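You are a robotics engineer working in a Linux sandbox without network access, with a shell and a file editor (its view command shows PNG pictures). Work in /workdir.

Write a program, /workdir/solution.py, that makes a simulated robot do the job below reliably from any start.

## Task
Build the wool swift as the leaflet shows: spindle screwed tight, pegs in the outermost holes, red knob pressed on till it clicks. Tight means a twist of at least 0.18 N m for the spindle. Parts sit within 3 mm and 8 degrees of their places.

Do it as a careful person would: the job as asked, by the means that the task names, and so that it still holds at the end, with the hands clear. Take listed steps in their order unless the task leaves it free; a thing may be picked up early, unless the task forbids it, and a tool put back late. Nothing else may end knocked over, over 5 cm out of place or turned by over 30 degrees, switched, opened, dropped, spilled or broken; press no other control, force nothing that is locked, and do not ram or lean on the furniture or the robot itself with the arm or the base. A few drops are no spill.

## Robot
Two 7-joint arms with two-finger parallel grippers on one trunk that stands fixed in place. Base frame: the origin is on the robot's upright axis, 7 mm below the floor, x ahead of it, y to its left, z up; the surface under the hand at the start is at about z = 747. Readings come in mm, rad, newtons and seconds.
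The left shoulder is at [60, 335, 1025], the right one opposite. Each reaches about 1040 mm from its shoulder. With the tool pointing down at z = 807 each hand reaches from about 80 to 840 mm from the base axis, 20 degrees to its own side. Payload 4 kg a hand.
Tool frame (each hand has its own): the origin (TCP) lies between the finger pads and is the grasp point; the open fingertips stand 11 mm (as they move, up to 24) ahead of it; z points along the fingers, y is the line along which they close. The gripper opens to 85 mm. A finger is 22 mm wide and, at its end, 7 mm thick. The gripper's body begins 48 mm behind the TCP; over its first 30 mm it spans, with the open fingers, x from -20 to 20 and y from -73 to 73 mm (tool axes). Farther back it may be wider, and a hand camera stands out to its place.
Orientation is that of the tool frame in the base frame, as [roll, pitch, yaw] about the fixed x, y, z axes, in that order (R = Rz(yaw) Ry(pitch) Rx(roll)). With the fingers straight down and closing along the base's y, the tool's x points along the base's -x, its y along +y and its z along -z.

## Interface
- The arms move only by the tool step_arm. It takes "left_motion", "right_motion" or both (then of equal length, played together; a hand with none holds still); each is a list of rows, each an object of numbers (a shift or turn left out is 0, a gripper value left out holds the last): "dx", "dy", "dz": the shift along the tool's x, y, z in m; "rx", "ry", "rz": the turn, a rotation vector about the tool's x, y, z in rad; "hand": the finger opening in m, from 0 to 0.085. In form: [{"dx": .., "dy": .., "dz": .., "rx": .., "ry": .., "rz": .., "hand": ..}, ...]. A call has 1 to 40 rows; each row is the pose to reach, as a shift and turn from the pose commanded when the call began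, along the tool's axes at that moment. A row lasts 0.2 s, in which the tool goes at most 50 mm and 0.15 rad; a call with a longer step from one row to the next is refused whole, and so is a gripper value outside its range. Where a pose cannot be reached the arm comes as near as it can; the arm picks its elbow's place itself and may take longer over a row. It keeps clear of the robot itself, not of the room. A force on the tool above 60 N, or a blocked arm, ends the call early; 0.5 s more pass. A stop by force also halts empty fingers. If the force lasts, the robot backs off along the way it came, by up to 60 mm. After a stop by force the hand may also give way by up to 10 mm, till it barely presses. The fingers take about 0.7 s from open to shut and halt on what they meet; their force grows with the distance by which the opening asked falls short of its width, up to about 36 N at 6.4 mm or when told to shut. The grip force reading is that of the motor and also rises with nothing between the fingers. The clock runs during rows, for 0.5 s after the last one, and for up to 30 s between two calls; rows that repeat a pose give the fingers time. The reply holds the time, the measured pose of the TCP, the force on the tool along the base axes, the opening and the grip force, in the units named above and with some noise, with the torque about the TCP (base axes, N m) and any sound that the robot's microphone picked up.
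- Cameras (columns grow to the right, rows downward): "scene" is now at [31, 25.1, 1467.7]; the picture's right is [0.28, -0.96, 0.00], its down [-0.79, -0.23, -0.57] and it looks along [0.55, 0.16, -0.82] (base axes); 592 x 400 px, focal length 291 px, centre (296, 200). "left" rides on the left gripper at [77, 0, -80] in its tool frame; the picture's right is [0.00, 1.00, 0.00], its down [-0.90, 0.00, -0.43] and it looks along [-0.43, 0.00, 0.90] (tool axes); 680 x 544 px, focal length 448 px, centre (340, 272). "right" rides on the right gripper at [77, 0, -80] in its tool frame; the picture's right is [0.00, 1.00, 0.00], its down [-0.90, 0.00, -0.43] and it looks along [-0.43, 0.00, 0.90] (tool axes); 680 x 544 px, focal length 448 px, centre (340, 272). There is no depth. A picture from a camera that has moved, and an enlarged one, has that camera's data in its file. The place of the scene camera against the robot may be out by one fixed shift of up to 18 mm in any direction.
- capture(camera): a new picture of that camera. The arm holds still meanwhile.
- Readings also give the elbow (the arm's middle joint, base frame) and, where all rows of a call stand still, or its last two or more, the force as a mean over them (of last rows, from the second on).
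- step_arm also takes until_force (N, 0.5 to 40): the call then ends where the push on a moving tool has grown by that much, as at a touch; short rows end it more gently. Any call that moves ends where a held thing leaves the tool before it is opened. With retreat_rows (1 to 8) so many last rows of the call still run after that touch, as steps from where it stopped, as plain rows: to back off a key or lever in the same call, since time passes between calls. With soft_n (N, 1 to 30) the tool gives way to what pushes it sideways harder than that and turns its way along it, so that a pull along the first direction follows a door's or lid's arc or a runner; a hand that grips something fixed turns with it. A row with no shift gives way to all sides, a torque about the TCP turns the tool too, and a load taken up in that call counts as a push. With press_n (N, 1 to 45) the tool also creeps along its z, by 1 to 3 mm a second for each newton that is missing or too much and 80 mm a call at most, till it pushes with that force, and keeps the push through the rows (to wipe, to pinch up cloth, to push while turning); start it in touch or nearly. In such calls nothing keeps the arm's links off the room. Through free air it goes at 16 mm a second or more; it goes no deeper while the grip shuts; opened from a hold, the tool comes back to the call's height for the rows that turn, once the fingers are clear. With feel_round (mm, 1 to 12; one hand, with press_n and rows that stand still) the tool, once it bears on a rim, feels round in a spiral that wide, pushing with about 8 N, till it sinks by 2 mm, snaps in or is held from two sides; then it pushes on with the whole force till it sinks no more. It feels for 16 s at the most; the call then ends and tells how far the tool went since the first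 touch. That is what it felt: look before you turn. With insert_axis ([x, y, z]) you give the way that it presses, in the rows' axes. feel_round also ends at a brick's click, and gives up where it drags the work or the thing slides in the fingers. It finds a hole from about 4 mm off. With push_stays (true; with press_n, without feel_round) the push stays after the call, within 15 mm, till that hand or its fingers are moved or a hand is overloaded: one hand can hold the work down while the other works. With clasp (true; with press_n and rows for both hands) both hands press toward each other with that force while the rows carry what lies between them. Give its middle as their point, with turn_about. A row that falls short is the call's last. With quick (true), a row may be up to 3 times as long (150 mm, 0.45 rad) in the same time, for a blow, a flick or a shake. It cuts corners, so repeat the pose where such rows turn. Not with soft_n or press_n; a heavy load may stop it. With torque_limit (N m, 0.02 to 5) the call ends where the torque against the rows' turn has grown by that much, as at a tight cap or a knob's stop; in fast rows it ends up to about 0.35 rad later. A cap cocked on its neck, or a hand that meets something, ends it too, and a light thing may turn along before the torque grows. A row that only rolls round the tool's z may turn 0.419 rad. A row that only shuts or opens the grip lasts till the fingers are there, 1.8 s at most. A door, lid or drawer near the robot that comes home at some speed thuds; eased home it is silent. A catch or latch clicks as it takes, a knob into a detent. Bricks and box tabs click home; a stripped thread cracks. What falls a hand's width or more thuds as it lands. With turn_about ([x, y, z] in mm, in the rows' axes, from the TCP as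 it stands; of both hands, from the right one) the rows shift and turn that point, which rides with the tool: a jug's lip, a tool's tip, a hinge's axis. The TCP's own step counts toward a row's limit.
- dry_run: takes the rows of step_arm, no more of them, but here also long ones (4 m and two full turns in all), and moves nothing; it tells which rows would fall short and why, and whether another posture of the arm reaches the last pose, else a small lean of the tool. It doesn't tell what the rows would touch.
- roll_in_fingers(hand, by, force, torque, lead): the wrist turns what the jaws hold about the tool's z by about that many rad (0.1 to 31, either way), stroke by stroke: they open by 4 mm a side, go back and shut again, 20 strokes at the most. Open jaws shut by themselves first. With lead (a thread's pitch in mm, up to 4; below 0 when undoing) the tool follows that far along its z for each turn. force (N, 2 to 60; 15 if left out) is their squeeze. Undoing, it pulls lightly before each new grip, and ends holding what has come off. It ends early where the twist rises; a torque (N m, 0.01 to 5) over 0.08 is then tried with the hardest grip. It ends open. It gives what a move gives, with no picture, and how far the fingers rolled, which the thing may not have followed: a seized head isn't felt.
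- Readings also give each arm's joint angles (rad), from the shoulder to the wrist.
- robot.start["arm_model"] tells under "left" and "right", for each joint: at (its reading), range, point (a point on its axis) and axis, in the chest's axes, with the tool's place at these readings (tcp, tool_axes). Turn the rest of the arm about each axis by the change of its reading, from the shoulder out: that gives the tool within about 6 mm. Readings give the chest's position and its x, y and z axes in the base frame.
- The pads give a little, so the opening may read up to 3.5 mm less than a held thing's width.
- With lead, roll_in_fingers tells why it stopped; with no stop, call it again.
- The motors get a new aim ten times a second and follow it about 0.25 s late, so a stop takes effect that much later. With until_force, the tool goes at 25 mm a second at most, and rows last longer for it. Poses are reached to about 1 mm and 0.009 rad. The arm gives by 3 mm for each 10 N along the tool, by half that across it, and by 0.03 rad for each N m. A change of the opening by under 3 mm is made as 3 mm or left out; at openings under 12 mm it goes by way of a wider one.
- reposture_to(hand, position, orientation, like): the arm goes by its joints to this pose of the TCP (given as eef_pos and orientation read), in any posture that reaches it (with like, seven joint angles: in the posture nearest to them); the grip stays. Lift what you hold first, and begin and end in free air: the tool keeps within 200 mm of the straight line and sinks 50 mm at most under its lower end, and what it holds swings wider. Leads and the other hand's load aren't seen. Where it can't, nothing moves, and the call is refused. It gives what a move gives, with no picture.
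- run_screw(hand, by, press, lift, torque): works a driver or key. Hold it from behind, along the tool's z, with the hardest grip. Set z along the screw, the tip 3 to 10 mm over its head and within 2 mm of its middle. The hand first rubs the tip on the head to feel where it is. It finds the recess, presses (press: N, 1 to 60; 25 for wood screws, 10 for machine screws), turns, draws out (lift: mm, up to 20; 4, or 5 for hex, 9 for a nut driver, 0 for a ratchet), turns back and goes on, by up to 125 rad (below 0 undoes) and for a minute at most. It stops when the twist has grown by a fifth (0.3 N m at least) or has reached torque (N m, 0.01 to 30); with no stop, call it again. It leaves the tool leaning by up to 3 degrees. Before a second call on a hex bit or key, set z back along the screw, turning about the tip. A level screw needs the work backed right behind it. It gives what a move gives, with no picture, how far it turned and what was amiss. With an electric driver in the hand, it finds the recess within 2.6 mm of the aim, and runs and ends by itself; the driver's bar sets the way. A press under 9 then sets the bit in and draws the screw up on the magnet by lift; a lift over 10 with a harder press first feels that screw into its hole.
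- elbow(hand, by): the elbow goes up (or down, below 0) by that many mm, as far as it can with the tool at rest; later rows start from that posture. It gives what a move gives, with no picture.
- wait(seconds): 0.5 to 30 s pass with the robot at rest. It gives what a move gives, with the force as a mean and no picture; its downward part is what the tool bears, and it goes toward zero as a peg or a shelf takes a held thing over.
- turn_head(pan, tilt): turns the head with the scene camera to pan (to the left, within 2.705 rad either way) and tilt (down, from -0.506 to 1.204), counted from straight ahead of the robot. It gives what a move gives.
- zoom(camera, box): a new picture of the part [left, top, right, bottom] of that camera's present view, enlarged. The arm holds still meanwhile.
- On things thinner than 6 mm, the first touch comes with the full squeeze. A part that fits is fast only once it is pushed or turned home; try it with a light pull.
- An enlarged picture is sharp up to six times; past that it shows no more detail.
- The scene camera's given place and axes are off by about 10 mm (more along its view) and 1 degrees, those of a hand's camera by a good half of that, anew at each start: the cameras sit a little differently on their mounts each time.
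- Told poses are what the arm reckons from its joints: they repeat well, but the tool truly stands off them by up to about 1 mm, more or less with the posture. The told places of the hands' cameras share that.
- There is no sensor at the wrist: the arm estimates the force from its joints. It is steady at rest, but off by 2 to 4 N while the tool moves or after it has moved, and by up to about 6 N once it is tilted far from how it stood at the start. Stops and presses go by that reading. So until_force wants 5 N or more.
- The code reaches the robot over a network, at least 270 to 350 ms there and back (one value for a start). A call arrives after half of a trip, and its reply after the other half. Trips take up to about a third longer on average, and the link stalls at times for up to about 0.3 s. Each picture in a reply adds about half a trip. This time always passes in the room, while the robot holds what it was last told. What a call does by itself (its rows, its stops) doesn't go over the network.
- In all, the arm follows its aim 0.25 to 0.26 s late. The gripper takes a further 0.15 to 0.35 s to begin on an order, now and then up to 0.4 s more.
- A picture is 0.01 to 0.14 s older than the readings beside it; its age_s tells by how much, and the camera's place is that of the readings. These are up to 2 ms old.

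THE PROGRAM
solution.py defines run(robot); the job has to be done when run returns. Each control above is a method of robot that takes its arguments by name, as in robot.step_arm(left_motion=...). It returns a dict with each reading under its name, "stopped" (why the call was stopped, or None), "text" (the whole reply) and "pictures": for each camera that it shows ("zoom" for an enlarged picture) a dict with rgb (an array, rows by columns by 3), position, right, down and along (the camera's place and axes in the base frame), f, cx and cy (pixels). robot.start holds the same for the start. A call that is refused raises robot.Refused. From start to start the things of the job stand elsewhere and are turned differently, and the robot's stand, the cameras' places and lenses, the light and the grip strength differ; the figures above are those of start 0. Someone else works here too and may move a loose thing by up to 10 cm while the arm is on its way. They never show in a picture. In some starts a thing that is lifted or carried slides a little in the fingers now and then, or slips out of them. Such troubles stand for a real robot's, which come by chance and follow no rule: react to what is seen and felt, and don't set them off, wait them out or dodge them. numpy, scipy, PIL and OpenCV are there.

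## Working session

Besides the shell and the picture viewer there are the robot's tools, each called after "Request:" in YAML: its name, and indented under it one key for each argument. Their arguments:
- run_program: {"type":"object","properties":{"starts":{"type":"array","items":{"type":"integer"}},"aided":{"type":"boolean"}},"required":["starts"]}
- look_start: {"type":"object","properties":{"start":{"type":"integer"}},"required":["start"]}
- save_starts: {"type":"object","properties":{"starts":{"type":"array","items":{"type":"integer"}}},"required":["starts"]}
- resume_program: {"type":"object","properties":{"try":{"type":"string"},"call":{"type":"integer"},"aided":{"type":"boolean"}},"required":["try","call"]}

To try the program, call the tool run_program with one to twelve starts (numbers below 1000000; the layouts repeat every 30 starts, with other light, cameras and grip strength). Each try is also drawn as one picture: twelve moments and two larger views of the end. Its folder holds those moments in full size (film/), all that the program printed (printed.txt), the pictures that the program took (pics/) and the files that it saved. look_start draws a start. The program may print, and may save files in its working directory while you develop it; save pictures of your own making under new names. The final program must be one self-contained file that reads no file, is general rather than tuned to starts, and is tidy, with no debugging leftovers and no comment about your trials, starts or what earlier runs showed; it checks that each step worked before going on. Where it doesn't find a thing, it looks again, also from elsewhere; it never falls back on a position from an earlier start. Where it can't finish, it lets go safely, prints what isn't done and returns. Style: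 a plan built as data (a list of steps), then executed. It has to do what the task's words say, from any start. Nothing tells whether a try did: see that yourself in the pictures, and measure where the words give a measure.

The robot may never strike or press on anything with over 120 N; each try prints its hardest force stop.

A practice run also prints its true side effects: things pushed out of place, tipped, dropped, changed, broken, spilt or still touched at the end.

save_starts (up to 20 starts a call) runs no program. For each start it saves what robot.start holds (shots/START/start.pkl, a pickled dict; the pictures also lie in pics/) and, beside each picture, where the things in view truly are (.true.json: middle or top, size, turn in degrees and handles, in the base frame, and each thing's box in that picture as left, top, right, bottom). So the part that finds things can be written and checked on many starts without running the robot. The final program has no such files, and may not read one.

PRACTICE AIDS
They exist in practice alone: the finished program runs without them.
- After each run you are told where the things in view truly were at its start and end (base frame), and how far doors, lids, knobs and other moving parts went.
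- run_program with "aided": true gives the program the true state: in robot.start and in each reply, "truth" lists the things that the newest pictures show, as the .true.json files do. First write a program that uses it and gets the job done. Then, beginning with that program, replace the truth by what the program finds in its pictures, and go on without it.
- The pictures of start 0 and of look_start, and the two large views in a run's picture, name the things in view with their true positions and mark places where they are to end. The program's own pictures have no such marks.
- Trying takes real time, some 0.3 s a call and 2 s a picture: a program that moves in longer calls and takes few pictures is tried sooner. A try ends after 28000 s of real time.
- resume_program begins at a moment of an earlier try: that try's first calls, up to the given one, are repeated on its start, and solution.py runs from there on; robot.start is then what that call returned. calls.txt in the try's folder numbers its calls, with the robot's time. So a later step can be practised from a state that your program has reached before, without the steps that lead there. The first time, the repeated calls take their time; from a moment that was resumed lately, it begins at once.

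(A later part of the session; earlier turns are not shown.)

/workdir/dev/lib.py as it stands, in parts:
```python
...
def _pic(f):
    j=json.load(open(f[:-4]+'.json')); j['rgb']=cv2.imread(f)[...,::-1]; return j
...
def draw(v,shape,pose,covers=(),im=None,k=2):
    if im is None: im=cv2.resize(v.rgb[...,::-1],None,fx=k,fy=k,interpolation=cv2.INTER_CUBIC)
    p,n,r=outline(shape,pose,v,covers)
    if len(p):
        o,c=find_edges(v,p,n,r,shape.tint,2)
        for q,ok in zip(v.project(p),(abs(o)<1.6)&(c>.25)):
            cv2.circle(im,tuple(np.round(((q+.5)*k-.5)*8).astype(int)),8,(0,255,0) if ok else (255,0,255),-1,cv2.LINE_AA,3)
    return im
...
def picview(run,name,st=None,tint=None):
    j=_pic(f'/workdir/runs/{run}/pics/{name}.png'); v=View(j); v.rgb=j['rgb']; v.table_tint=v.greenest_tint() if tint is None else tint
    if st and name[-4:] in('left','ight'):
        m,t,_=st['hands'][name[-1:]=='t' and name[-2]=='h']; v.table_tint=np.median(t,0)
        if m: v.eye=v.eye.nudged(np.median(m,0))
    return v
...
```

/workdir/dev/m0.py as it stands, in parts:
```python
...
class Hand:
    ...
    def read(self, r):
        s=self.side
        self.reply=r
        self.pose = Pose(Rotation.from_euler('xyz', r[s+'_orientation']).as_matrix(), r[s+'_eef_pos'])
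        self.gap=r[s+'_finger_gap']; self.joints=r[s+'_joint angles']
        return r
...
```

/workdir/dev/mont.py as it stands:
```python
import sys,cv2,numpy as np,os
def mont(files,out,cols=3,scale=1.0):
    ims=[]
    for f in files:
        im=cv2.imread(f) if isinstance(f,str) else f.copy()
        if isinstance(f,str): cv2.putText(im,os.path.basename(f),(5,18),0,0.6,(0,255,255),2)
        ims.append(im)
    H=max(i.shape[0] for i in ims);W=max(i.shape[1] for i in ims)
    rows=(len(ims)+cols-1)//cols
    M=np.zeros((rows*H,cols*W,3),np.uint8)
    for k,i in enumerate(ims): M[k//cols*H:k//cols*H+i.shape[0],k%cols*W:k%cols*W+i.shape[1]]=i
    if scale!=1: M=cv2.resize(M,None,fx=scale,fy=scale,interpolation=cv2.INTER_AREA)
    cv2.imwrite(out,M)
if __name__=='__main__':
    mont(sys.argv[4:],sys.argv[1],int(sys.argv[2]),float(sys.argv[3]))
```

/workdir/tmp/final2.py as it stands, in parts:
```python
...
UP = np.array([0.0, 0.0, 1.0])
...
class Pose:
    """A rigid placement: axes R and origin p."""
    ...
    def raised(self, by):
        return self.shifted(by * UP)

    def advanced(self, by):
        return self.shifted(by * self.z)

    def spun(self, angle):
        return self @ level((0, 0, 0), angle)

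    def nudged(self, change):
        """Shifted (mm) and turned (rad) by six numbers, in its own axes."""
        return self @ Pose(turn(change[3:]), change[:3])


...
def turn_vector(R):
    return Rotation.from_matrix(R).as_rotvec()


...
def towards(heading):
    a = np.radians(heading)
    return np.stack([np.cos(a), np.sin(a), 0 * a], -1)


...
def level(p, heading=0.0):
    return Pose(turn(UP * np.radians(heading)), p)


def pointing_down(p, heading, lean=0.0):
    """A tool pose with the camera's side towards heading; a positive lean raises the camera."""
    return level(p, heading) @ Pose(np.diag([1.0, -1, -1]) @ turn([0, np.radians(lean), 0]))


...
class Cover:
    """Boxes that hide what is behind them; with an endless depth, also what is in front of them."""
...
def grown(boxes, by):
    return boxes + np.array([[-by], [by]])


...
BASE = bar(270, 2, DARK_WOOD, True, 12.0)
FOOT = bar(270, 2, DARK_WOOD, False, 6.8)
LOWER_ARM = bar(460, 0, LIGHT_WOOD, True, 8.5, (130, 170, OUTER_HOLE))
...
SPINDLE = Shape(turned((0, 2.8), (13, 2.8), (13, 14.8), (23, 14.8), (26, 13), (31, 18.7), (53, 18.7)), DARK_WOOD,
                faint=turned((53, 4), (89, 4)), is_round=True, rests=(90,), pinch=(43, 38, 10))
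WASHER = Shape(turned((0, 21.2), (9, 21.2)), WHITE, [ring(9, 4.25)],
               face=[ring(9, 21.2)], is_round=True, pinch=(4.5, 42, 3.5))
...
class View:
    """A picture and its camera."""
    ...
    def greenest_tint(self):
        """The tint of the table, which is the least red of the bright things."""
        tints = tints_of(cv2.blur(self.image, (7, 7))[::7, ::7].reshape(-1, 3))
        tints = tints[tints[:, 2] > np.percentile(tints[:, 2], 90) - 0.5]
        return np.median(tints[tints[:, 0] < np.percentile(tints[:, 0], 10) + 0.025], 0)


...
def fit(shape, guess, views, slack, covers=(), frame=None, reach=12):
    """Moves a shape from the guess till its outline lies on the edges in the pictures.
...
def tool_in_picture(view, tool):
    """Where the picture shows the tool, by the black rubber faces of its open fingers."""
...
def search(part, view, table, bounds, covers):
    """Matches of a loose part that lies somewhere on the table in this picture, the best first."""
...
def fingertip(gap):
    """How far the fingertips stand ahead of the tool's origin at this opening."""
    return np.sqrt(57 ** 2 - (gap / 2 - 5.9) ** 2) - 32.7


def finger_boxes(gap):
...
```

Request:
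run_program:
  starts: [122,123,124,125,126,127,128,129,130,131,132,133]

```text
start 122: the program ran to its end; ended at 1276 s after 489 calls; force stops 0; side effects: none; picture: runs/055_start122/film.png
truly, at the start (base frame, mm): swift base middle [556.0, 1.0, 747.0], turned 79.0 degrees; cross foot middle [450.0, 122.0, 747.0], turned -87.0 degrees; thick washer middle [514.0, -332.0, 763.0], turned 167.0 degrees; swift arm middle [674.0, 11.0, 746.0], turned 86.0 degrees; swift arm middle [696.0, 312.0, 746.0], turned -16.0 degrees; skein peg middle [450.0, -251.0, 800.0], turned 167.0 degrees; skein peg middle [499.0, -262.0, 800.0], turned 167.0 degrees; skein peg middle [548.0, -273.0, 800.0], turned 167.0 degrees; skein peg middle [597.0, -284.0, 800.0], turned 167.0 degrees; spindle middle [617.0, -467.0, 757.0], turned 120.0 degrees; red knob middle [579.0, -347.0, 769.0], turned -103.0 degrees; drilled block middle [516.0, -301.0, 751.0], turned -103.0 degrees; wool ball middle [778.0, -597.0, 768.0], turned -137.0 degrees; wool ball middle [829.0, -502.0, 768.0], turned 173.0 degrees
truly, at the end (base frame, mm): swift base middle [455.0, 46.0, 747.0], turned 75.0 degrees; cross foot middle [455.0, 46.0, 747.0], turned -14.0 degrees; thick washer middle [455.0, 46.0, 801.0], turned -50.0 degrees; swift arm middle [455.0, 47.0, 813.0], turned -60.0 degrees; swift arm middle [455.0, 47.0, 813.0], turned -149.0 degrees; skein peg middle [352.0, 229.0, 863.0], turned -1.0 degrees; skein peg middle [636.0, 155.0, 864.0], turned 31.0 degrees; skein peg middle [275.0, -61.0, 863.0], turned 91.0 degrees; skein peg middle [559.0, -136.0, 863.0], turned 164.0 degrees; spindle middle [455.0, 46.0, 788.0], turned 43.0 degrees; red knob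 middle [455.0, 46.0, 834.0], turned 45.0 degrees; drilled block middle [515.0, -302.0, 751.0], turned -103.0 degrees; wool ball middle [778.0, -597.0, 768.0], turned -137.0 degrees; wool ball middle [829.0, -502.0, 768.0], turned 173.0 degrees
cross the foot over the base: the foot is not where it was
The swift is built.

start 123: the program ran to its end; ended at 1138 s after 441 calls; force stops 0; side effects: none; picture: runs/055_start123/film.png
truly, at the start (base frame, mm): swift base middle [569.0, -25.0, 756.0], turned 41.0 degrees; cross foot middle [541.0, 115.0, 756.0], turned -169.0 degrees; thick washer middle [530.0, -379.0, 771.0], turned -168.0 degrees; swift arm middle [557.0, 295.0, 755.0], turned -2.0 degrees; swift arm middle [572.0, 402.0, 755.0], turned 13.0 degrees; skein peg middle [439.0, -332.0, 809.0], turned -168.0 degrees; skein peg middle [488.0, -322.0, 809.0], turned -168.0 degrees; skein peg middle [536.0, -311.0, 809.0], turned -168.0 degrees; skein peg middle [585.0, -301.0, 809.0], turned -168.0 degrees; spindle middle [684.0, -278.0, 765.0], turned 166.0 degrees; red knob middle [596.0, -365.0, 778.0], turned -78.0 degrees; drilled block middle [519.0, -351.0, 760.0], turned -78.0 degrees
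truly, at the end (base frame, mm): swift base middle [518.0, -13.0, 756.0], turned -17.0 degrees; cross foot middle [518.0, -13.0, 756.0], turned 74.0 degrees; thick washer middle [518.0, -13.0, 809.0], turned -78.0 degrees; swift arm middle [518.0, -12.0, 822.0], turned 29.0 degrees; swift arm middle [518.0, -12.0, 822.0], turned 118.0 degrees; skein peg middle [702.0, 89.0, 872.0], turned -106.0 degrees; skein peg middle [420.0, 173.0, 872.0], turned -17.0 degrees; skein peg middle [335.0, -114.0, 872.0], turned 75.0 degrees; skein peg middle [616.0, -198.0, 872.0], turned -167.0 degrees; spindle middle [518.0, -13.0, 796.0], turned -21.0 degrees; red knob middle [518.0, -13.0, 842.0], turned 13.0 degrees; drilled block middle [519.0, -351.0, 760.0], turned -78.0 degrees
The swift is built.

start 124: the program ran to its end; ended at 1587 s after 638 calls; force stops 0; side effects: none; picture: runs/055_start124/film.png
truly, at the start (base frame, mm): swift base middle [638.0, -102.0, 757.0], turned 41.0 degrees; cross foot middle [491.0, -67.0, 757.0], turned -89.0 degrees; thick washer middle [585.0, -353.0, 772.0], turned 176.0 degrees; swift arm middle [643.0, 239.0, 756.0], turned 2.0 degrees; swift arm middle [634.0, 364.0, 756.0], turned 4.0 degrees; skein peg middle [509.0, -282.0, 810.0], turned 176.0 degrees; skein peg middle [559.0, -286.0, 810.0], turned 176.0 degrees; skein peg middle [609.0, -289.0, 810.0], turned 176.0 degrees; skein peg middle [659.0, -292.0, 810.0], turned 176.0 degrees; spindle middle [629.0, -495.0, 767.0], turned 5.0 degrees; red knob middle [652.0, -357.0, 779.0], turned -94.0 degrees; drilled block middle [582.0, -322.0, 761.0], turned -94.0 degrees
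truly, at the end (base frame, mm): swift base middle [472.0, 33.0, 757.0], turned 59.0 degrees; cross foot middle [473.0, 33.0, 757.0], turned -31.0 degrees; thick washer middle [472.0, 33.0, 810.0], turned -63.0 degrees; swift arm middle [473.0, 33.0, 823.0], turned 105.0 degrees; swift arm middle [473.0, 34.0, 823.0], turned 15.0 degrees; skein peg middle [675.0, 88.0, 873.0], turned -105.0 degrees; skein peg middle [419.0, 236.0, 873.0], turned -15.0 degrees; skein peg middle [270.0, -21.0, 873.0], turned 75.0 degrees; skein peg middle [528.0, -169.0, 873.0], turned -176.0 degrees; spindle middle [472.0, 33.0, 797.0], turned -1.0 degrees; red knob middle [472.0, 33.0, 843.0], turned 31.0 degrees; drilled block middle [582.0, -323.0, 761.0], turned -94.0 degrees
lay the base where there is room: the right hand was stopped: stopped in row 5 (right hand): the held thing left the tool; the commanded pose is now the measured one
push peg 4 into an outermost hole: the peg 4 did not go down
push peg 4 into an outermost hole: the peg 4 did not go down
The swift is built.

start 125: the program ran to its end; ended at 1241 s after 458 calls; force stops 0; side effects: none; picture: runs/055_start125/film.png
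truly, at the start (base frame, mm): swift base middle [393.0, 34.0, 743.0], turned 58.0 degrees; cross foot middle [611.0, 176.0, 743.0], turned 135.0 degrees; thick washer middle [546.0, -377.0, 759.0], turned 152.0 degrees; swift arm middle [594.0, 349.0, 742.0], turned -5.0 degrees; swift arm middle [555.0, 435.0, 742.0], turned -3.0 degrees; skein peg middle [505.0, -282.0, 796.0], turned 152.0 degrees; skein peg middle [549.0, -306.0, 796.0], turned 152.0 degrees; skein peg middle [594.0, -329.0, 796.0], turned 152.0 degrees; skein peg middle [638.0, -352.0, 796.0], turned 152.0 degrees; spindle middle [426.0, -365.0, 755.0], turned 119.0 degrees; red knob middle [605.0, -408.0, 765.0], turned -118.0 degrees; drilled block middle [555.0, -348.0, 747.0], turned -118.0 degrees; wool ball middle [814.0, -492.0, 764.0], turned -131.0 degrees; wool ball middle [855.0, -393.0, 764.0], turned 179.0 degrees
truly, at the end (base frame, mm): swift base middle [471.0, 31.0, 743.0], turned 76.0 degrees; cross foot middle [471.0, 31.0, 743.0], turned 166.0 degrees; thick washer middle [472.0, 31.0, 796.0], turned -44.0 degrees; swift arm middle [471.0, 31.0, 809.0], turned 121.0 degrees; swift arm middle [471.0, 31.0, 809.0], turned -148.0 degrees; skein peg middle [364.0, 212.0, 859.0], turned 1.0 degrees; skein peg middle [649.0, 142.0, 859.0], turned 32.0 degrees; skein peg middle [293.0, -80.0, 859.0], turned 92.0 degrees; skein peg middle [578.0, -149.0, 859.0], turned 166.0 degrees; spindle middle [471.0, 31.0, 784.0], turned 27.0 degrees; red knob middle [471.0, 31.0, 829.0], turned 30.0 degrees; drilled block middle [555.0, -349.0, 747.0], turned -118.0 degrees; wool ball middle [814.0, -492.0, 764.0], turned -131.0 degrees
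The swift is built.

start 126: the program ran to its end; ended at 1268 s after 492 calls; force stops 0; side effects: none; picture: runs/055_start126/film.png
truly, at the start (base frame, mm): swift base middle [540.0, 87.0, 752.0], turned -9.0 degrees; cross foot middle [614.0, 274.0, 752.0], turned 174.0 degrees; thick washer middle [516.0, -324.0, 767.0], turned 172.0 degrees; swift arm middle [627.0, 217.0, 751.0], turned -3.0 degrees; swift arm middle [659.0, 372.0, 751.0], turned 1.0 degrees; skein peg middle [446.0, -249.0, 805.0], turned 172.0 degrees; skein peg middle [495.0, -256.0, 805.0], turned 172.0 degrees; skein peg middle [545.0, -263.0, 805.0], turned 172.0 degrees; skein peg middle [594.0, -269.0, 805.0], turned 172.0 degrees; spindle middle [456.0, -11.0, 761.0], turned 46.0 degrees; red knob middle [583.0, -333.0, 774.0], turned -98.0 degrees; drilled block middle [515.0, -294.0, 756.0], turned -98.0 degrees; leaflet middle [816.0, -58.0, 875.0], turned -87.0 degrees; wool ball middle [796.0, -513.0, 773.0], turned -133.0 degrees; wool ball middle [842.0, -416.0, 773.0], turned 177.0 degrees
truly, at the end (base frame, mm): swift base middle [440.0, 36.0, 752.0], turned -2.0 degrees; cross foot middle [440.0, 36.0, 752.0], turned 89.0 degrees; thick washer middle [440.0, 36.0, 805.0], turned -64.0 degrees; swift arm middle [440.0, 36.0, 817.0], turned 44.0 degrees; swift arm middle [440.0, 36.0, 817.0], turned 133.0 degrees; skein peg middle [590.0, 183.0, 867.0], turned -76.0 degrees; skein peg middle [296.0, 189.0, 868.0], turned 13.0 degrees; skein peg middle [290.0, -110.0, 868.0], turned 89.0 degrees; skein peg middle [584.0, -116.0, 868.0], turned 178.0 degrees; spindle middle [440.0, 36.0, 792.0], turned 116.0 degrees; red knob middle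 [440.0, 36.0, 838.0], turned 28.0 degrees; drilled block middle [515.0, -295.0, 756.0], turned -98.0 degrees; wool ball middle [796.0, -513.0, 773.0], turned -133.0 degrees
lay the base where there is room: the right fingers did not close on the part
The swift is built.

start 127: the program ran to its end; ended at 1205 s after 458 calls; force stops 0; side effects: none; picture: runs/055_start127/film.png
truly, at the start (base frame, mm): swift base middle [516.0, 101.0, 756.0], turned -46.0 degrees; cross foot middle [408.0, 258.0, 756.0], turned 175.0 degrees; thick washer middle [525.0, -275.0, 771.0], turned -167.0 degrees; swift arm middle [452.0, 393.0, 755.0], turned -176.0 degrees; swift arm middle [544.0, 506.0, 755.0], turned 3.0 degrees; skein peg middle [432.0, -230.0, 809.0], turned -167.0 degrees; skein peg middle [481.0, -219.0, 809.0], turned -167.0 degrees; skein peg middle [530.0, -208.0, 809.0], turned -167.0 degrees; skein peg middle [579.0, -197.0, 809.0], turned -167.0 degrees; spindle middle [297.0, -357.0, 765.0], turned 44.0 degrees; red knob middle [590.0, -261.0, 778.0], turned -77.0 degrees; drilled block middle [513.0, -247.0, 760.0], turned -77.0 degrees; wool ball middle [784.0, -412.0, 777.0], turned -128.0 degrees; leaflet middle [787.0, 150.0, 879.0], turned -86.0 degrees; wool ball middle [820.0, -311.0, 777.0], turned -178.0 degrees
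truly, at the end (base frame, mm): swift base middle [439.0, 74.0, 756.0], turned -17.0 degrees; cross foot middle [439.0, 74.0, 756.0], turned -105.0 degrees; thick washer middle [438.0, 73.0, 809.0], turned -46.0 degrees; swift arm middle [439.0, 74.0, 822.0], turned -62.0 degrees; swift arm middle [439.0, 74.0, 822.0], turned -150.0 degrees; skein peg middle [339.0, 258.0, 872.0], turned -2.0 degrees; skein peg middle [622.0, 177.0, 872.0], turned 60.0 degrees; skein peg middle [256.0, -30.0, 872.0], turned 89.0 degrees; skein peg middle [538.0, -111.0, 872.0], turned -134.0 degrees; spindle middle [439.0, 74.0, 796.0], turned 28.0 degrees; red knob middle [439.0, 74.0, 842.0], turned 43.0 degrees; drilled block middle [512.0, -248.0, 760.0], turned -77.0 degrees; wool ball middle [784.0, -412.0, 777.0], turned -128.0 degrees
The swift is built.

start 128: the program ran to its end; ended at 1195 s after 462 calls; force stops 0; side effects: none; picture: runs/055_start128/film.png
truly, at the start (base frame, mm): swift base middle [485.0, -110.0, 758.0], turned 7.0 degrees; cross foot middle [438.0, 86.0, 758.0], turned 42.0 degrees; thick washer middle [523.0, -386.0, 773.0], turned -172.0 degrees; swift arm middle [628.0, 272.0, 757.0], turned 6.0 degrees; swift arm middle [548.0, 378.0, 757.0], turned -8.0 degrees; skein peg middle [434.0, -333.0, 811.0], turned -172.0 degrees; skein peg middle [484.0, -326.0, 811.0], turned -172.0 degrees; skein peg middle [533.0, -318.0, 811.0], turned -172.0 degrees; skein peg middle [583.0, -311.0, 811.0], turned -172.0 degrees; spindle middle [273.0, -163.0, 767.0], turned 130.0 degrees; red knob middle [589.0, -376.0, 780.0], turned -82.0 degrees; drilled block middle [514.0, -357.0, 762.0], turned -82.0 degrees;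 wool ball middle [744.0, -551.0, 779.0], turned -133.0 degrees; wool ball middle [790.0, -453.0, 779.0], turned 177.0 degrees
truly, at the end (base frame, mm): swift base middle [452.0, -11.0, 758.0], turned 43.0 degrees; cross foot middle [452.0, -11.0, 758.0], turned -47.0 degrees; thick washer middle [452.0, -12.0, 811.0], turned -64.0 degrees; swift arm middle [452.0, -11.0, 823.0], turned -1.0 degrees; swift arm middle [452.0, -11.0, 823.0], turned 89.0 degrees; skein peg middle [662.0, -15.0, 874.0], turned -106.0 degrees; skein peg middle [457.0, 199.0, 874.0], turned -16.0 degrees; skein peg middle [242.0, -8.0, 874.0], turned 74.0 degrees; skein peg middle [447.0, -221.0, 873.0], turned -166.0 degrees; spindle middle [452.0, -11.0, 798.0], turned 149.0 degrees; red knob middle [452.0, -11.0, 844.0], turned 57.0 degrees; drilled block middle [513.0, -357.0, 762.0], turned -81.0 degrees; wool ball middle [744.0, -551.0, 779.0], turned -133.0 degrees; wool ball middle [790.0, -453.0, 779.0], turned 177.0 degrees
The swift is built.

start 129: the program ran to its end; ended at 1369 s after 514 calls; force stops 0; side effects: none; picture: runs/055_start129/film.png
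truly, at the start (base frame, mm): swift base middle [562.0, -221.0, 740.0], turned 3.0 degrees; cross foot middle [625.0, 106.0, 740.0], turned -123.0 degrees; thick washer middle [576.0, -380.0, 756.0], turned -175.0 degrees; swift arm middle [699.0, 310.0, 739.0], turned -4.0 degrees; swift arm middle [722.0, 401.0, 739.0], turned -10.0 degrees; skein peg middle [491.0, -322.0, 793.0], turned -175.0 degrees; skein peg middle [541.0, -318.0, 793.0], turned -175.0 degrees; skein peg middle [591.0, -314.0, 793.0], turned -175.0 degrees; skein peg middle [640.0, -310.0, 793.0], turned -175.0 degrees; spindle middle [690.0, -107.0, 750.0], turned 154.0 degrees; red knob middle [643.0, -375.0, 762.0], turned -85.0 degrees; drilled block middle [569.0, -351.0, 744.0], turned -85.0 degrees; leaflet middle [867.0, -29.0, 864.0], turned -88.0 degrees
truly, at the end (base frame, mm): swift base middle [499.0, -24.0, 740.0], turned -46.0 degrees; cross foot middle [499.0, -24.0, 740.0], turned -135.0 degrees; thick washer middle [499.0, -24.0, 793.0], turned -62.0 degrees; swift arm middle [500.0, -24.0, 806.0], turned 0.0 degrees; swift arm middle [500.0, -24.0, 806.0], turned 89.0 degrees; skein peg middle [710.0, -23.0, 856.0], turned -104.0 degrees; skein peg middle [504.0, 185.0, 856.0], turned -1.0 degrees; skein peg middle [290.0, -25.0, 856.0], turned 75.0 degrees; skein peg middle [496.0, -233.0, 856.0], turned 179.0 degrees; spindle middle [499.0, -24.0, 781.0], turned 118.0 degrees; red knob middle [499.0, -25.0, 826.0], turned 15.0 degrees; drilled block middle [568.0, -351.0, 744.0], turned -85.0 degrees
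lay the base where there is room: the right fingers met something on their way down
The swift is built.

start 130: the program ran to its end; ended at 1974 s after 710 calls; force stops 0; side effects: none; picture: runs/055_start130/film.png
truly, at the start (base frame, mm): swift base middle [565.0, 125.0, 745.0], turned -142.0 degrees; cross foot middle [534.0, 296.0, 745.0], turned 29.0 degrees; thick washer middle [449.0, -172.0, 760.0], turned -155.0 degrees; swift arm middle [461.0, 425.0, 744.0], turned 12.0 degrees; swift arm middle [481.0, 536.0, 744.0], turned 15.0 degrees; skein peg middle [349.0, -147.0, 798.0], turned -155.0 degrees; skein peg middle [394.0, -126.0, 798.0], turned -155.0 degrees; skein peg middle [439.0, -104.0, 798.0], turned -155.0 degrees; skein peg middle [484.0, -83.0, 798.0], turned -155.0 degrees; spindle middle [641.0, -46.0, 754.0], turned -78.0 degrees; red knob middle [510.0, -143.0, 767.0], turned -65.0 degrees; drilled block middle [432.0, -147.0, 749.0], turned -65.0 degrees; leaflet middle [825.0, 154.0, 868.0], turned -81.0 degrees
truly, at the end (base frame, mm): swift base middle [398.0, 195.0, 745.0], turned -46.0 degrees; cross foot middle [398.0, 195.0, 745.0], turned 43.0 degrees; thick washer middle [398.0, 195.0, 798.0], turned -61.0 degrees; swift arm middle [398.0, 195.0, 810.0], turned -2.0 degrees; swift arm middle [398.0, 195.0, 810.0], turned -91.0 degrees; skein peg middle [188.0, 202.0, 861.0], turned 103.0 degrees; skein peg middle [400.0, 405.0, 860.0], turned 14.0 degrees; skein peg middle [608.0, 189.0, 861.0], turned -77.0 degrees; skein peg middle [396.0, -15.0, 860.0], turned -150.0 degrees; red knob middle [398.0, 195.0, 831.0], turned 29.0 degrees
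put the lower arm on: the lower arm is not seen in its place
put the lower arm on: the base is nowhere to be seen
The swift is built.

start 131: the program ran to its end; ended at 1147 s after 446 calls; force stops 0; side effects: none; picture: runs/055_start131/film.png
truly, at the start (base frame, mm): swift base middle [569.0, 11.0, 744.0], turned 158.0 degrees; cross foot middle [565.0, 136.0, 744.0], turned -177.0 degrees; thick washer middle [655.0, -320.0, 760.0], turned -175.0 degrees; swift arm middle [629.0, 290.0, 743.0], turned -2.0 degrees; swift arm middle [703.0, 367.0, 743.0], turned 0.0 degrees; skein peg middle [570.0, -262.0, 797.0], turned -175.0 degrees; skein peg middle [620.0, -258.0, 797.0], turned -175.0 degrees; skein peg middle [670.0, -254.0, 797.0], turned -175.0 degrees; skein peg middle [720.0, -250.0, 797.0], turned -175.0 degrees; spindle middle [454.0, -393.0, 754.0], turned -163.0 degrees; red knob middle [722.0, -315.0, 766.0], turned -85.0 degrees; drilled block middle [648.0, -291.0, 748.0], turned -85.0 degrees; leaflet middle [873.0, 7.0, 868.0], turned -87.0 degrees
truly, at the end (base frame, mm): swift base middle [468.0, 11.0, 744.0], turned 163.0 degrees; cross foot middle [467.0, 11.0, 744.0], turned 74.0 degrees; thick washer middle [467.0, 11.0, 798.0], turned -49.0 degrees; swift arm middle [467.0, 11.0, 810.0], turned 29.0 degrees; swift arm middle [467.0, 11.0, 810.0], turned 118.0 degrees; skein peg middle [652.0, 112.0, 860.0], turned -91.0 degrees; skein peg middle [368.0, 197.0, 860.0], turned -2.0 degrees; skein peg middle [283.0, -90.0, 860.0], turned 89.0 degrees; skein peg middle [566.0, -174.0, 860.0], turned -167.0 degrees; spindle middle [468.0, 11.0, 785.0], turned 161.0 degrees; red knob middle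 [468.0, 11.0, 831.0], turned 57.0 degrees; drilled block middle [647.0, -292.0, 748.0], turned -85.0 degrees
The swift is built.

start 132: the program ran to its end; ended at 1149 s after 439 calls; force stops 0; side effects: none; picture: runs/055_start132/film.png
truly, at the start (base frame, mm): swift base middle [482.0, 136.0, 753.0], turned -97.0 degrees; cross foot middle [497.0, 321.0, 753.0], turned -4.0 degrees; thick washer middle [499.0, -231.0, 768.0], turned -171.0 degrees; swift arm middle [526.0, 397.0, 752.0], turned -1.0 degrees; swift arm middle [532.0, 476.0, 752.0], turned 3.0 degrees; skein peg middle [410.0, -180.0, 806.0], turned -171.0 degrees; skein peg middle [459.0, -172.0, 806.0], turned -171.0 degrees; skein peg middle [508.0, -164.0, 806.0], turned -171.0 degrees; skein peg middle [558.0, -156.0, 806.0], turned -171.0 degrees; spindle middle [355.0, -13.0, 762.0], turned 21.0 degrees; red knob middle [565.0, -221.0, 775.0], turned -81.0 degrees; drilled block middle [489.0, -203.0, 757.0], turned -81.0 degrees; leaflet middle [728.0, 50.0, 876.0], turned -91.0 degrees
truly, at the end (base frame, mm): swift base middle [382.0, 162.0, 753.0], turned -45.0 degrees; cross foot middle [382.0, 162.0, 753.0], turned 45.0 degrees; thick washer middle [382.0, 162.0, 806.0], turned -59.0 degrees; swift arm middle [382.0, 162.0, 819.0], turned -1.0 degrees; swift arm middle [382.0, 162.0, 819.0], turned -90.0 degrees; skein peg middle [172.0, 165.0, 869.0], turned 104.0 degrees; skein peg middle [381.0, 372.0, 869.0], turned 15.0 degrees; skein peg middle [592.0, 159.0, 869.0], turned -75.0 degrees; skein peg middle [383.0, -48.0, 869.0], turned -180.0 degrees; spindle middle [382.0, 162.0, 793.0], turned 37.0 degrees; red knob middle [382.0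, 162.0, 839.0], turned 30.0 degrees; drilled block middle [488.0, -204.0, 757.0], turned -80.0 degrees; wool ball middle [810.0, -441.0, 774.0], turned -130.0 degrees
The swift is built.

start 133: the program ran to its end; ended at 1133 s after 442 calls; force stops 0; side effects: none; picture: runs/055_start133/film.png
truly, at the start (base frame, mm): swift base middle [482.0, 123.0, 746.0], turned 78.0 degrees; cross foot middle [709.0, 254.0, 746.0], turned -12.0 degrees; thick washer middle [575.0, -356.0, 762.0], turned -153.0 degrees; swift arm middle [600.0, 440.0, 745.0], turned 176.0 degrees; swift arm middle [575.0, 360.0, 745.0], turned 4.0 degrees; skein peg middle [474.0, -333.0, 799.0], turned -153.0 degrees; skein peg middle [519.0, -311.0, 799.0], turned -153.0 degrees; skein peg middle [564.0, -289.0, 799.0], turned -153.0 degrees; skein peg middle [609.0, -266.0, 799.0], turned -153.0 degrees; spindle middle [537.0, -126.0, 756.0], turned 121.0 degrees; red knob middle [635.0, -326.0, 768.0], turned -63.0 degrees; drilled block middle [557.0, -331.0, 750.0], turned -63.0 degrees
truly, at the end (base frame, mm): swift base middle [443.0, 57.0, 746.0], turned 44.0 degrees; cross foot middle [443.0, 57.0, 746.0], turned -45.0 degrees; thick washer middle [443.0, 56.0, 800.0], turned -69.0 degrees; swift arm middle [443.0, 56.0, 812.0], turned 89.0 degrees; swift arm middle [443.0, 56.0, 812.0], turned 178.0 degrees; skein peg middle [233.0, 65.0, 862.0], turned 88.0 degrees; skein peg middle [447.0, 266.0, 862.0], turned -1.0 degrees; skein peg middle [653.0, 48.0, 862.0], turned -91.0 degrees; skein peg middle [439.0, -153.0, 862.0], turned -166.0 degrees; spindle middle [443.0, 57.0, 787.0], turned -7.0 degrees; red knob middle [443.0,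 57.0, 833.0], turned 29.0 degrees; drilled block middle [557.0, -332.0, 750.0], turned -63.0 degrees
The swift is built.
```

View /workdir/runs/055_start130/film.png

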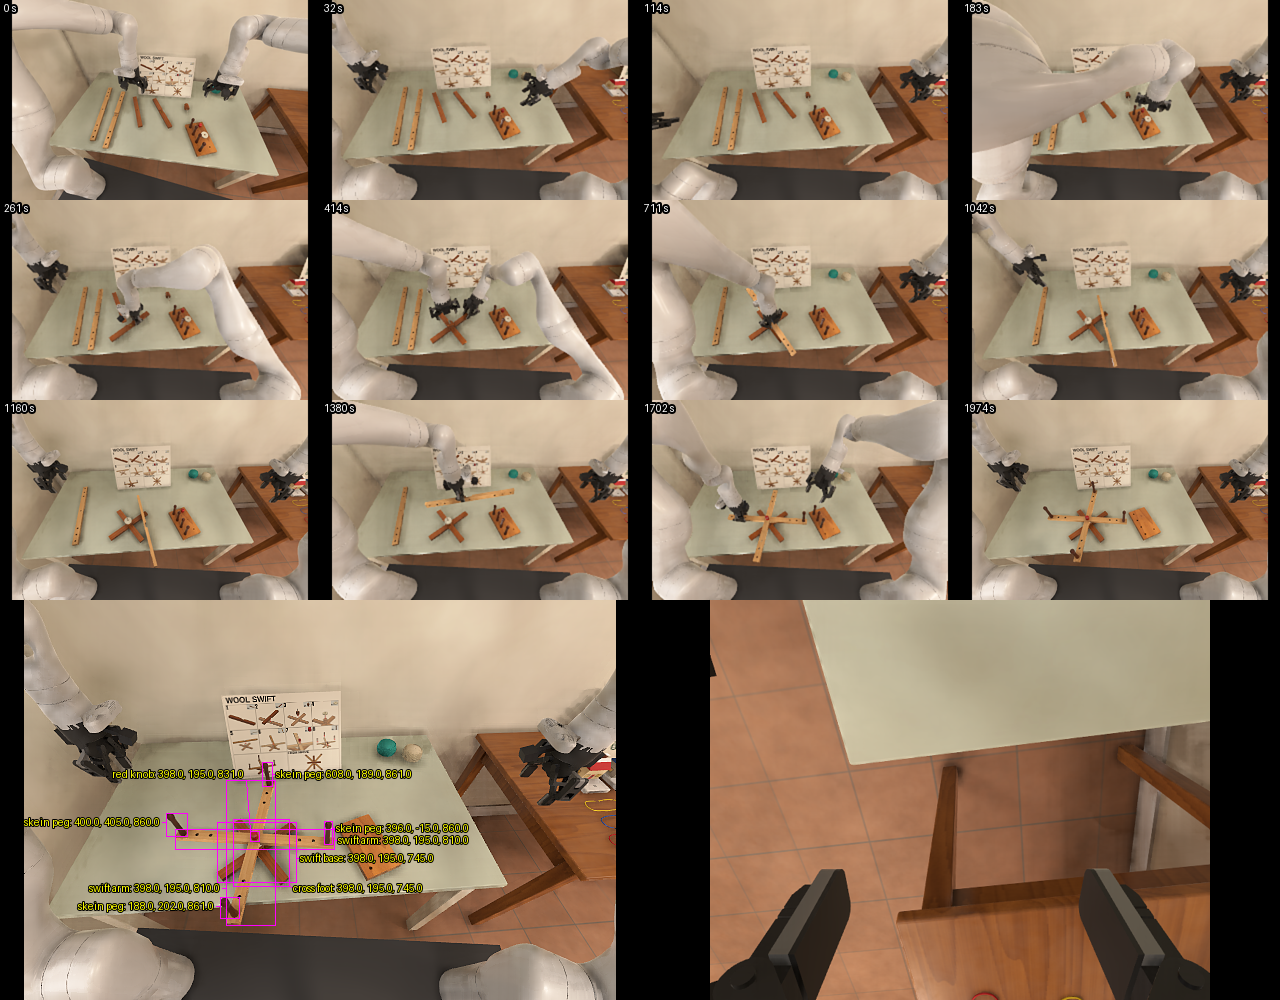

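```bash
cd /workdir && python - <<'E'
import glob,os,re
for run in ('055_start130','055_start124'):
    n=[l.split()[:2] for l in open(f'runs/{run}/calls.txt') if re.search(r' s (capture|zoom)',l)]
    pics=sorted((os.path.basename(f)[:-4] for f in glob.glob(f'runs/{run}/pics/*.png') if '/000_' not in f),key=lambda f:int(f.split('_')[0]))
    print(run,[l.split()[:2] for l in open(f'runs/{run}/calls.txt') if 'roll' in l])
    print(' '.join('%s@%.0f'%(p[:5],float(c[1])) for c,p in zip(n,pics) if (550<float(c[1])<1000 if '130' in run else float(c[1])>1200)))
E
```

```text
055_start130 [['167', '497.9'], ['168', '564.9']]
212_r@587 222_r@612 233_r@637 239_l@652 247_l@672 267_l@722 273_l@734 276_l@737 279_l@747 282_l@754 284_l@760 288_r@771 291_r@778 297_s@800 298_z@800 299_z@801 300_z@801 301_z@802 302_z@802 304_r@821 306_r@824 308_r@828 310_r@831 313_r@837 317_r@843 321_l@854 324_l@860 326_l@866 329_r@876 333_r@887 335_r@890 339_l@900 341_l@905 343_l@912 346_l@917 348_l@922 351_l@932 356_r@948 359_r@955 361_r@966 363_r@970 366_r@980 370_r@990
055_start124 [['224', '584.1'], ['225', '647.0'], ['226', '672.3']]
502_l@1202 513_r@1228 521_r@1244 531_r@1258 539_r@1270 547_r@1292 559_l@1317 562_l@1322 565_l@1326 569_l@1332 579_r@1358 591_r@1373 599_r@1384 607_r@1411 618_l@1435 621_l@1440 624_l@1443 627_l@1449 639_r@1474 649_r@1488 657_r@1499 667_r@1526 672_r@1538 685_r@1568
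```

```bash
cd /workdir && python - <<'E'
import cv2, numpy as np
N=[('130','239_left'),('130','247_left'),('130','267_left'),('124','521_right'),('124','531_right'),('124','539_right'),('124','579_right'),('124','591_right'),('124','649_right')]
ims=[cv2.putText(cv2.resize(cv2.imread(f'/workdir/runs/055_start{s}/pics/{n}.png'),(510,408)),s+' '+n,(5,20),0,.7,(0,0,255),2) for s,n in N]
cv2.imwrite('/workdir/tmp/m.png',np.vstack([np.hstack(ims[i:i+3]) for i in (0,3,6)]))
E
awk '$2>650 && $2<725' runs/055_start130/calls.txt | tr '\n' ';'; echo; awk '$2>1225 && $2<1300' runs/055_start124/calls.txt | tr '\n' ';'; ls runs/055_start130 runs/055_start130/film
```

```text
201 650.1 s step_arm;202 651.6 s step_arm;203 651.9 s capture;204 653.8 s step_arm;205 655.1 s step_arm;206 659.6 s step_arm;207 661.7 s step_arm;208 663.5 s step_arm;209 671.3 s step_arm;210 671.7 s capture;211 675.0 s step_arm;212 676.2 s step_arm;213 677.5 s step_arm;214 678.7 s step_arm;215 680.0 s step_arm;216 682.4 s step_arm;217 685.5 s step_arm;218 687.3 s step_arm;219 688.5 s step_arm;220 690.4 s step_arm;221 691.8 s step_arm;222 693.3 s step_arm;223 711.0 s step_arm;224 712.6 s step_arm;225 714.1 s step_arm;226 716.4 s step_arm;227 719.6 s step_arm;228 721.7 s step_arm;229 722.0 s capture;230 723.7 s wait;
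462 1226.2 s elbow;463 1227.8 s step_arm;464 1228.1 s capture;465 1229.5 s step_arm;466 1234.0 s step_arm;467 1235.4 s step_arm;468 1237.2 s step_arm;469 1242.9 s step_arm;470 1244.1 s elbow;471 1244.4 s capture;472 1246.5 s step_arm;473 1247.6 s elbow;474 1248.8 s step_arm;475 1250.0 s step_arm;476 1253.0 s step_arm;477 1254.2 s wait;478 1255.5 s step_arm;479 1256.7 s step_arm;480 1257.9 s step_arm;481 1258.3 s capture;482 1259.9 s step_arm;483 1261.7 s step_arm;484 1263.0 s wait;485 1265.7 s step_arm;486 1267.0 s wait;487 1268.3 s step_arm;488 1269.5 s step_arm;489 1269.8 s capture;490 1271.4 s step_arm;491 1284.1 s step_arm;492 1285.4 s wait;493 1287.7 s step_arm;494 1289.0 s wait;495 1290.2 s step_arm;496 1291.4 s step_arm;497 1291.7 s capture;498 1293.5 s wait;499 1294.9 s wait;500 1297.0 s step_arm;501 1298.4 s step_arm;runs/055_start130:
calls.txt
film
film.png
pics
printed.txt
solution.py

runs/055_start130/film:
00_0s.png
01_32s.png
02_114s.png
03_183s.png
04_261s.png
05_414s.png
06_711s.png
07_1042s.png
08_1160s.png
09_1380s.png
10_1702s.png
11_1974s.png
```

View /workdir/tmp/m.png

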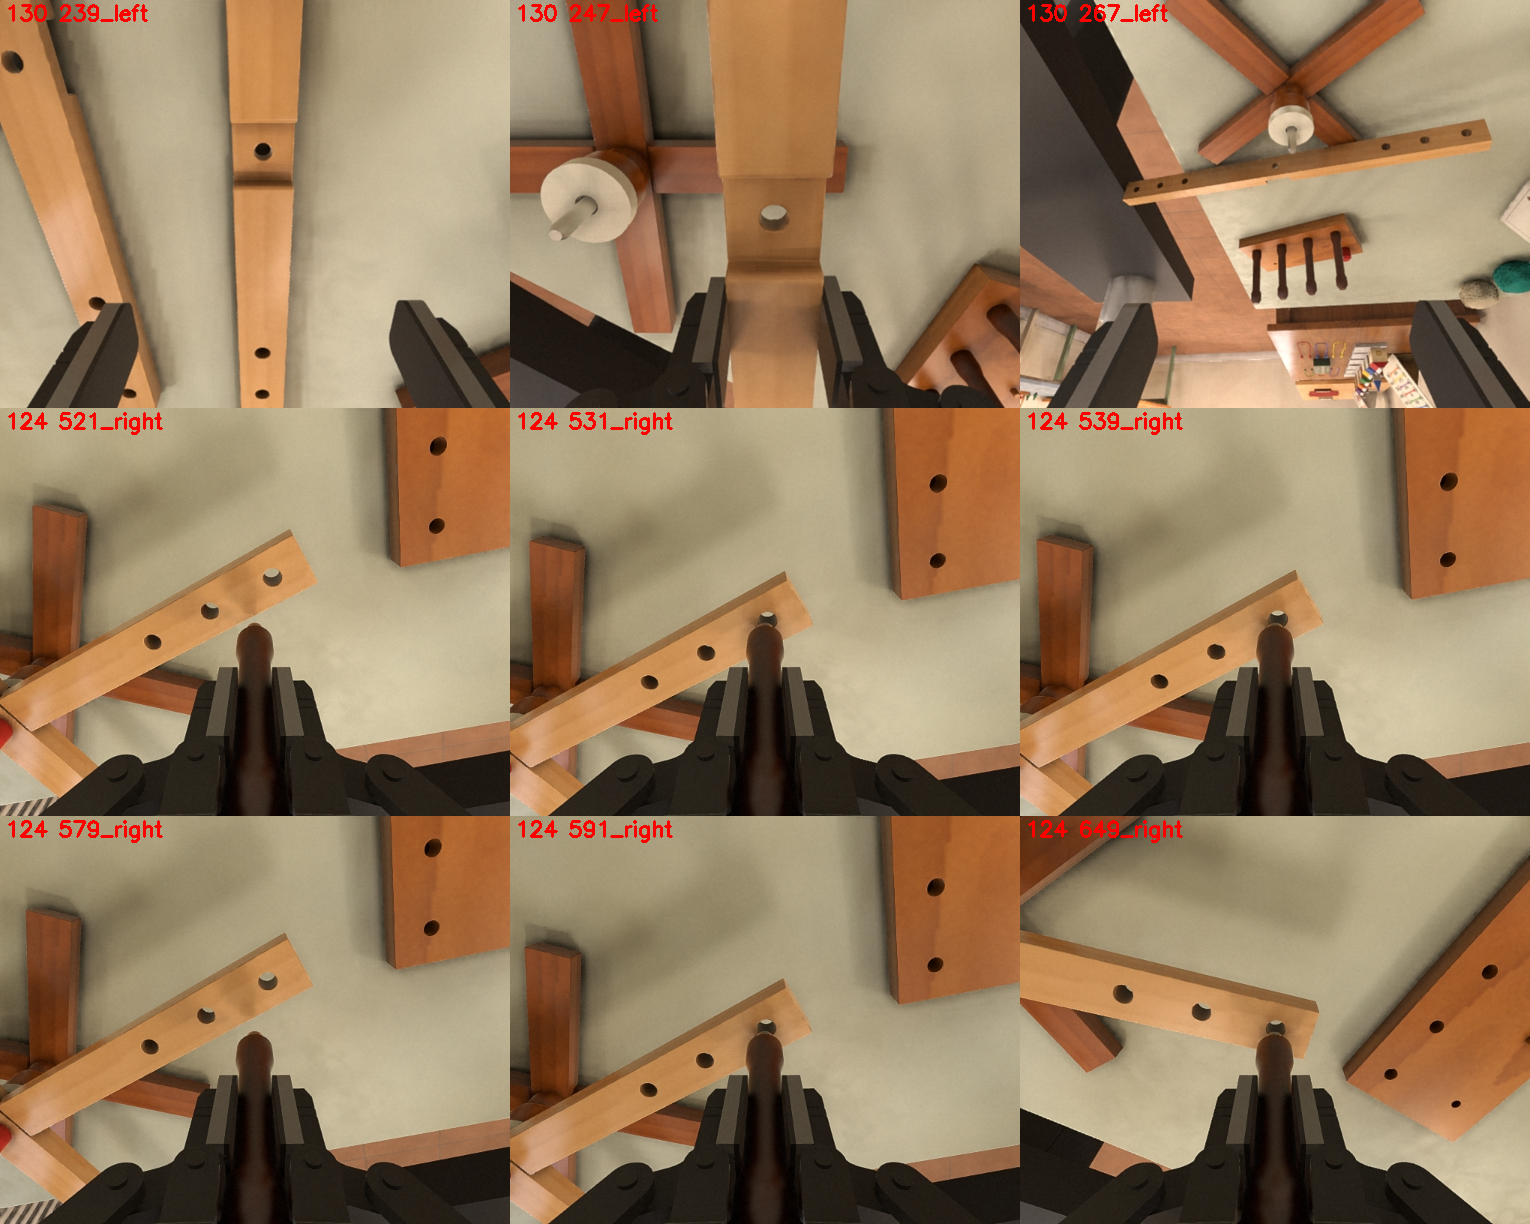

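```bash
cd /workdir && cat runs/055_start130/pics/247_left.json | tr -d ' \n' | cut -c1-600; echo; sed -n 40,152p src/a_geometry.py
```

```text
{"position":[489.5,166.1,953.9],"right":[0.7049,-0.7093,-0.0036],"down":[-0.6385,-0.6368,0.4324],"along":[-0.309,-0.3025,-0.9017],"f":448.3,"cx":340.0,"cy":272.0,"age_s":0.052}

    def __matmul__(self, other):
        if isinstance(other, Pose):
            return Pose(self.R @ other.R, self.R @ other.p + self.p)
        return np.asarray(other, float) @ self.R.T + self.p

    x = property(lambda self: self.R[:, 0])
    y = property(lambda self: self.R[:, 1])
    z = property(lambda self: self.R[:, 2])
    inv = property(lambda self: Pose(self.R.T, -self.R.T @ self.p))
    heading = property(lambda self: bearing(self.x))
    tilt = property(lambda self: angle_between(self.z, UP))

    def shifted(self, by):
        return Pose(self.R, self.p + by)

    def raised(self, by):
        return self.shifted(by * UP)

    def advanced(self, by):
        return self.shifted(by * self.z)

    def spun(self, angle):
        return self @ level((0, 0, 0), angle)

    def nudged(self, change):
        """Shifted (mm) and turned (rad) by six numbers, in its own axes."""
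        return self @ Pose(turn(change[3:]), change[:3])


def turn(vector):
    return cv2.Rodrigues(np.array(vector, float))[0]


def turn_vector(R):
    return Rotation.from_matrix(R).as_rotvec()


def norm(v):
    return np.linalg.norm(v, axis=-1)


def unit(v):
    return v / np.maximum(norm(v), 1e-9)[..., None]


def towards(heading):
    a = np.radians(heading)
    return np.stack([np.cos(a), np.sin(a), 0 * a], -1)


def bearing(v):
    return np.degrees(np.arctan2(v[1], v[0]))


def wrap(angle, period=360):
    return (angle + period / 2) % period - period / 2


def angle_between(a, b):
    return np.degrees(np.arccos(np.clip(unit(a) @ unit(b), -1, 1)))


def swing(a, b):
    """The least turn that takes direction a to direction b, as a vector."""
    return unit(np.cross(a, b)) * np.radians(angle_between(a, b))


def level(p, heading=0.0):
    return Pose(turn(UP * np.radians(heading)), p)


def pointing_down(p, heading, lean=0.0):
    """A tool pose with the camera's side towards heading; a positive lean raises the camera."""
    return level(p, heading) @ Pose(np.diag([1.0, -1, -1]) @ turn([0, np.radians(lean), 0]))


def blend(a, b, step, laps=0):
    """Poses on the straight way from a to b, at most a step apart, with so many extra turns about their z."""
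    tip = swing(a.z, b.z)
    rest = a.R.T @ turn(tip).T @ b.R
    roll = np.arctan2(rest[1, 0], rest[0, 0]) + 2 * np.pi * laps
    count = int(max(norm(b.p - a.p) / step, np.hypot(norm(tip), roll) / np.clip(step / 300, 0.05, 0.13))) + 1
    return [Pose(turn(tip * s) @ a.R @ turn(UP * roll * s), a.p + s * (b.p - a.p))
            for s in np.arange(1, count + 1) / count]


def box_distance(points, boxes):
    """Signed distance of each point to the nearest of the boxes, given as (low, high) corners."""
    out = np.maximum(boxes[:, 0] - points[:, None], points[:, None] - boxes[:, 1])
    return (norm(np.maximum(out, 0)) + np.minimum(out.max(-1), 0)).min(1)


def box_corners(boxes):
    return boxes[:, list(itertools.product((0, 1), repeat=3)), (0, 1, 2)].reshape(-1, 3)


@dataclass
class Cover:
    """Boxes that hide what is behind them; with an endless depth, also what is in front of them."""
    pose: Pose
    boxes: np.ndarray
    depth: float = 0.995

    def hides(self, eye, points):
        eye = self.pose.inv @ eye
        ray = (self.pose.inv @ points - eye + 1e-9)[:, None]
        a, b = (self.boxes[:, 0] - eye) / ray, (self.boxes[:, 1] - eye) / ray
        enter, leave = np.minimum(a, b).max(-1), np.maximum(a, b).min(-1)
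        return ((enter < leave) & (enter > 0) & (enter < self.depth)).any(1)


def grown(boxes, by):
    return boxes + np.array([[-by], [by]])
```

Request:
save_starts:
  starts: [124,130]

```text
shots/124: start.pkl, pics/000_scene.true.json, pics/000_right.true.json, pics/000_left.true.json
shots/130: start.pkl, pics/000_scene.true.json, pics/000_right.true.json, pics/000_left.true.json
```

```bash
cd /workdir && cat > dev/replay.py <<'E'
"""handview(run, name, gap): a recorded picture with the mount put right as the program does"""
exec(open('/workdir/dev/lib.py').read())
@functools.lru_cache(8)
def mount(run,side):
    st=pickle.load(open('/workdir/shots/%s/start.pkl'%run.split('start')[1],'rb'))
    tool=Pose(Rotation.from_euler('xyz',st[side+'_orientation']).as_matrix(),st[side+'_eef_pos']); told=tool.inv@View(st['pictures'][side]).eye
    M=[];T=[]
    for f in sorted(glob.glob(f'/workdir/runs/{run}/pics/*_{side}.png'))[2:]:
        v=View(_pic(f))
        if len(T)<5: T.append(v.greenest_tint())
        pose=v.eye@told.inv; v.eye=pose@(told.nudged(np.median(M,0)) if M else told); v.table_tint=np.median(T,0)
        m=tool_in_picture(v,pose)
        if m.support>.75: e=told.inv@m.pose.inv@v.eye; M.append(np.r_[e.p,turn_vector(e.R)])
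        if len(M)==7: break
    return told,told.nudged(np.median(M,0)),np.median(T,0),np.array(M)
def handview(run,name,gap=85):
    told,mt,tint,_=mount(run,name.split('_')[1]); v=picview(run,name,tint=tint); v.tool=v.eye@told.inv; v.eye=v.tool@mt
    v.covers=[Cover(v.tool,grown(finger_boxes(gap),1.5))]; return v
E
cat > tmp/h8.py <<'E'
exec(open('/workdir/dev/replay.py').read())
run='055_start130'; v=handview(run,'247_left',29); print(v.tool.p,v.tool.heading,mount(run,'left')[3].std(0))
grip=pointing_down(8*UP-35*towards(0),0,0).advanced(6-fingertip(30)); arm=v.tool@grip.inv
pinch=Pose(np.eye(3),grip@(0,0,12))
m=fit(LOWER_ARM,arm,[v],.4*np.array((3,.9,2.4,1,3,.5)),[],pinch); print('arm',m.support,(arm.inv@m.pose).p)
for s in (0,6,-6): 
  for z in (0,5,-5):
    k=fit(LOWER_ARM,arm@Pose(p=(s,0,z)),[v],np.array((3,.9,2.4,1,3,.5)),[],pinch); print('  ',s,z,'%.2f'%k.support,(arm.inv@k.pose).p,'%.1f'%k.pose.tilt)
im=draw(v,LOWER_ARM,m.pose)
for x,y in ((395,195),(398,195),(392,198),(380,180),(395,180)):
    g=level((x,y,736),-45); cov=[Cover(m.pose,grown(LOWER_ARM.boxes,1),np.inf),Cover(g.raised(5),grown(SPINDLE.boxes,1),np.inf),Cover(g.raised(58),grown(WASHER.boxes,1))]
    b=fit(BASE,g,[v],(2.5,4,1,0,0,4),cov+[Cover(g.spun(90),grown(FOOT.boxes,1),np.inf)]); f=fit(FOOT,b.pose.spun(90),[v],(2.5,4,1,0,0,4),cov+[Cover(b.pose,grown(BASE.boxes,1),np.inf)])
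    print(x,y,'%.2f %.2f'%(b.support,f.support),b.pose.p,f.pose.p)
    if f.support>.6 and b.support>.6: B=b,f,cov
draw(v,BASE,B[0].pose,B[2],im); draw(v,FOOT,B[1].pose,B[2],im); draw(v,WASHER,B[1].pose.raised(58),[],im); cv2.imwrite('/workdir/tmp/m.png',im)
E
export OMP_NUM_THREADS=1 OPENBLAS_NUM_THREADS=1; python tmp/h8.py
```

```text
[435.21 111.39 874.96] 44.792445065792826 [0.09 0.03 0.02 0.   0.   0.  ]
arm 0.9880239520958084 [ 0.11 -0.04 -0.27]
   0 0 0.98 [ 0.08 -0.03 -0.32] 0.6
   0 5 0.98 [ 0.52 -0.02  1.2 ] 2.5
   0 -5 0.72 [-0.36 -0.13 -2.3 ] 1.2
   6 0 0.38 [ 4.24 -0.03 -0.34] 0.7
   6 5 0.96 [ 0.8  -0.02  1.69] 3.0
   6 -5 0.40 [ 8.13 -0.19 -2.46] 1.3
   -6 0 0.15 [-6.01 -0.02 -0.51] 0.6
   -6 5 0.18 [-6.62 -0.03  1.64] 2.7
   -6 -5 0.62 [-1.91 -0.15 -3.1 ] 1.6
395 195 0.00 0.81 [395. 195. 736.] [395.17 194.76 735.96]
398 195 0.00 0.78 [398. 195. 736.] [396.75 196.2  736.02]
392 198 0.00 0.81 [392. 198. 736.] [395.11 194.82 735.85]
380 180 0.53 0.97 [380.34 181.36 735.93] [380.62 181.03 735.89]
395 180 0.54 0.00 [390.64 175.64 736.17] [390.64 175.64 736.17]Traceback (most recent call last):
  File "/workdir/tmp/h8.py", line 15, in <module>
    draw(v,BASE,B[0].pose,B[2],im); draw(v,FOOT,B[1].pose,B[2],im); draw(v,WASHER,B[1].pose.raised(58),[],im); cv2.imwrite('/workdir/tmp/m.png',im)
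                ^
NameError: name 'B' is not defined. Did you mean: 'b'?
```

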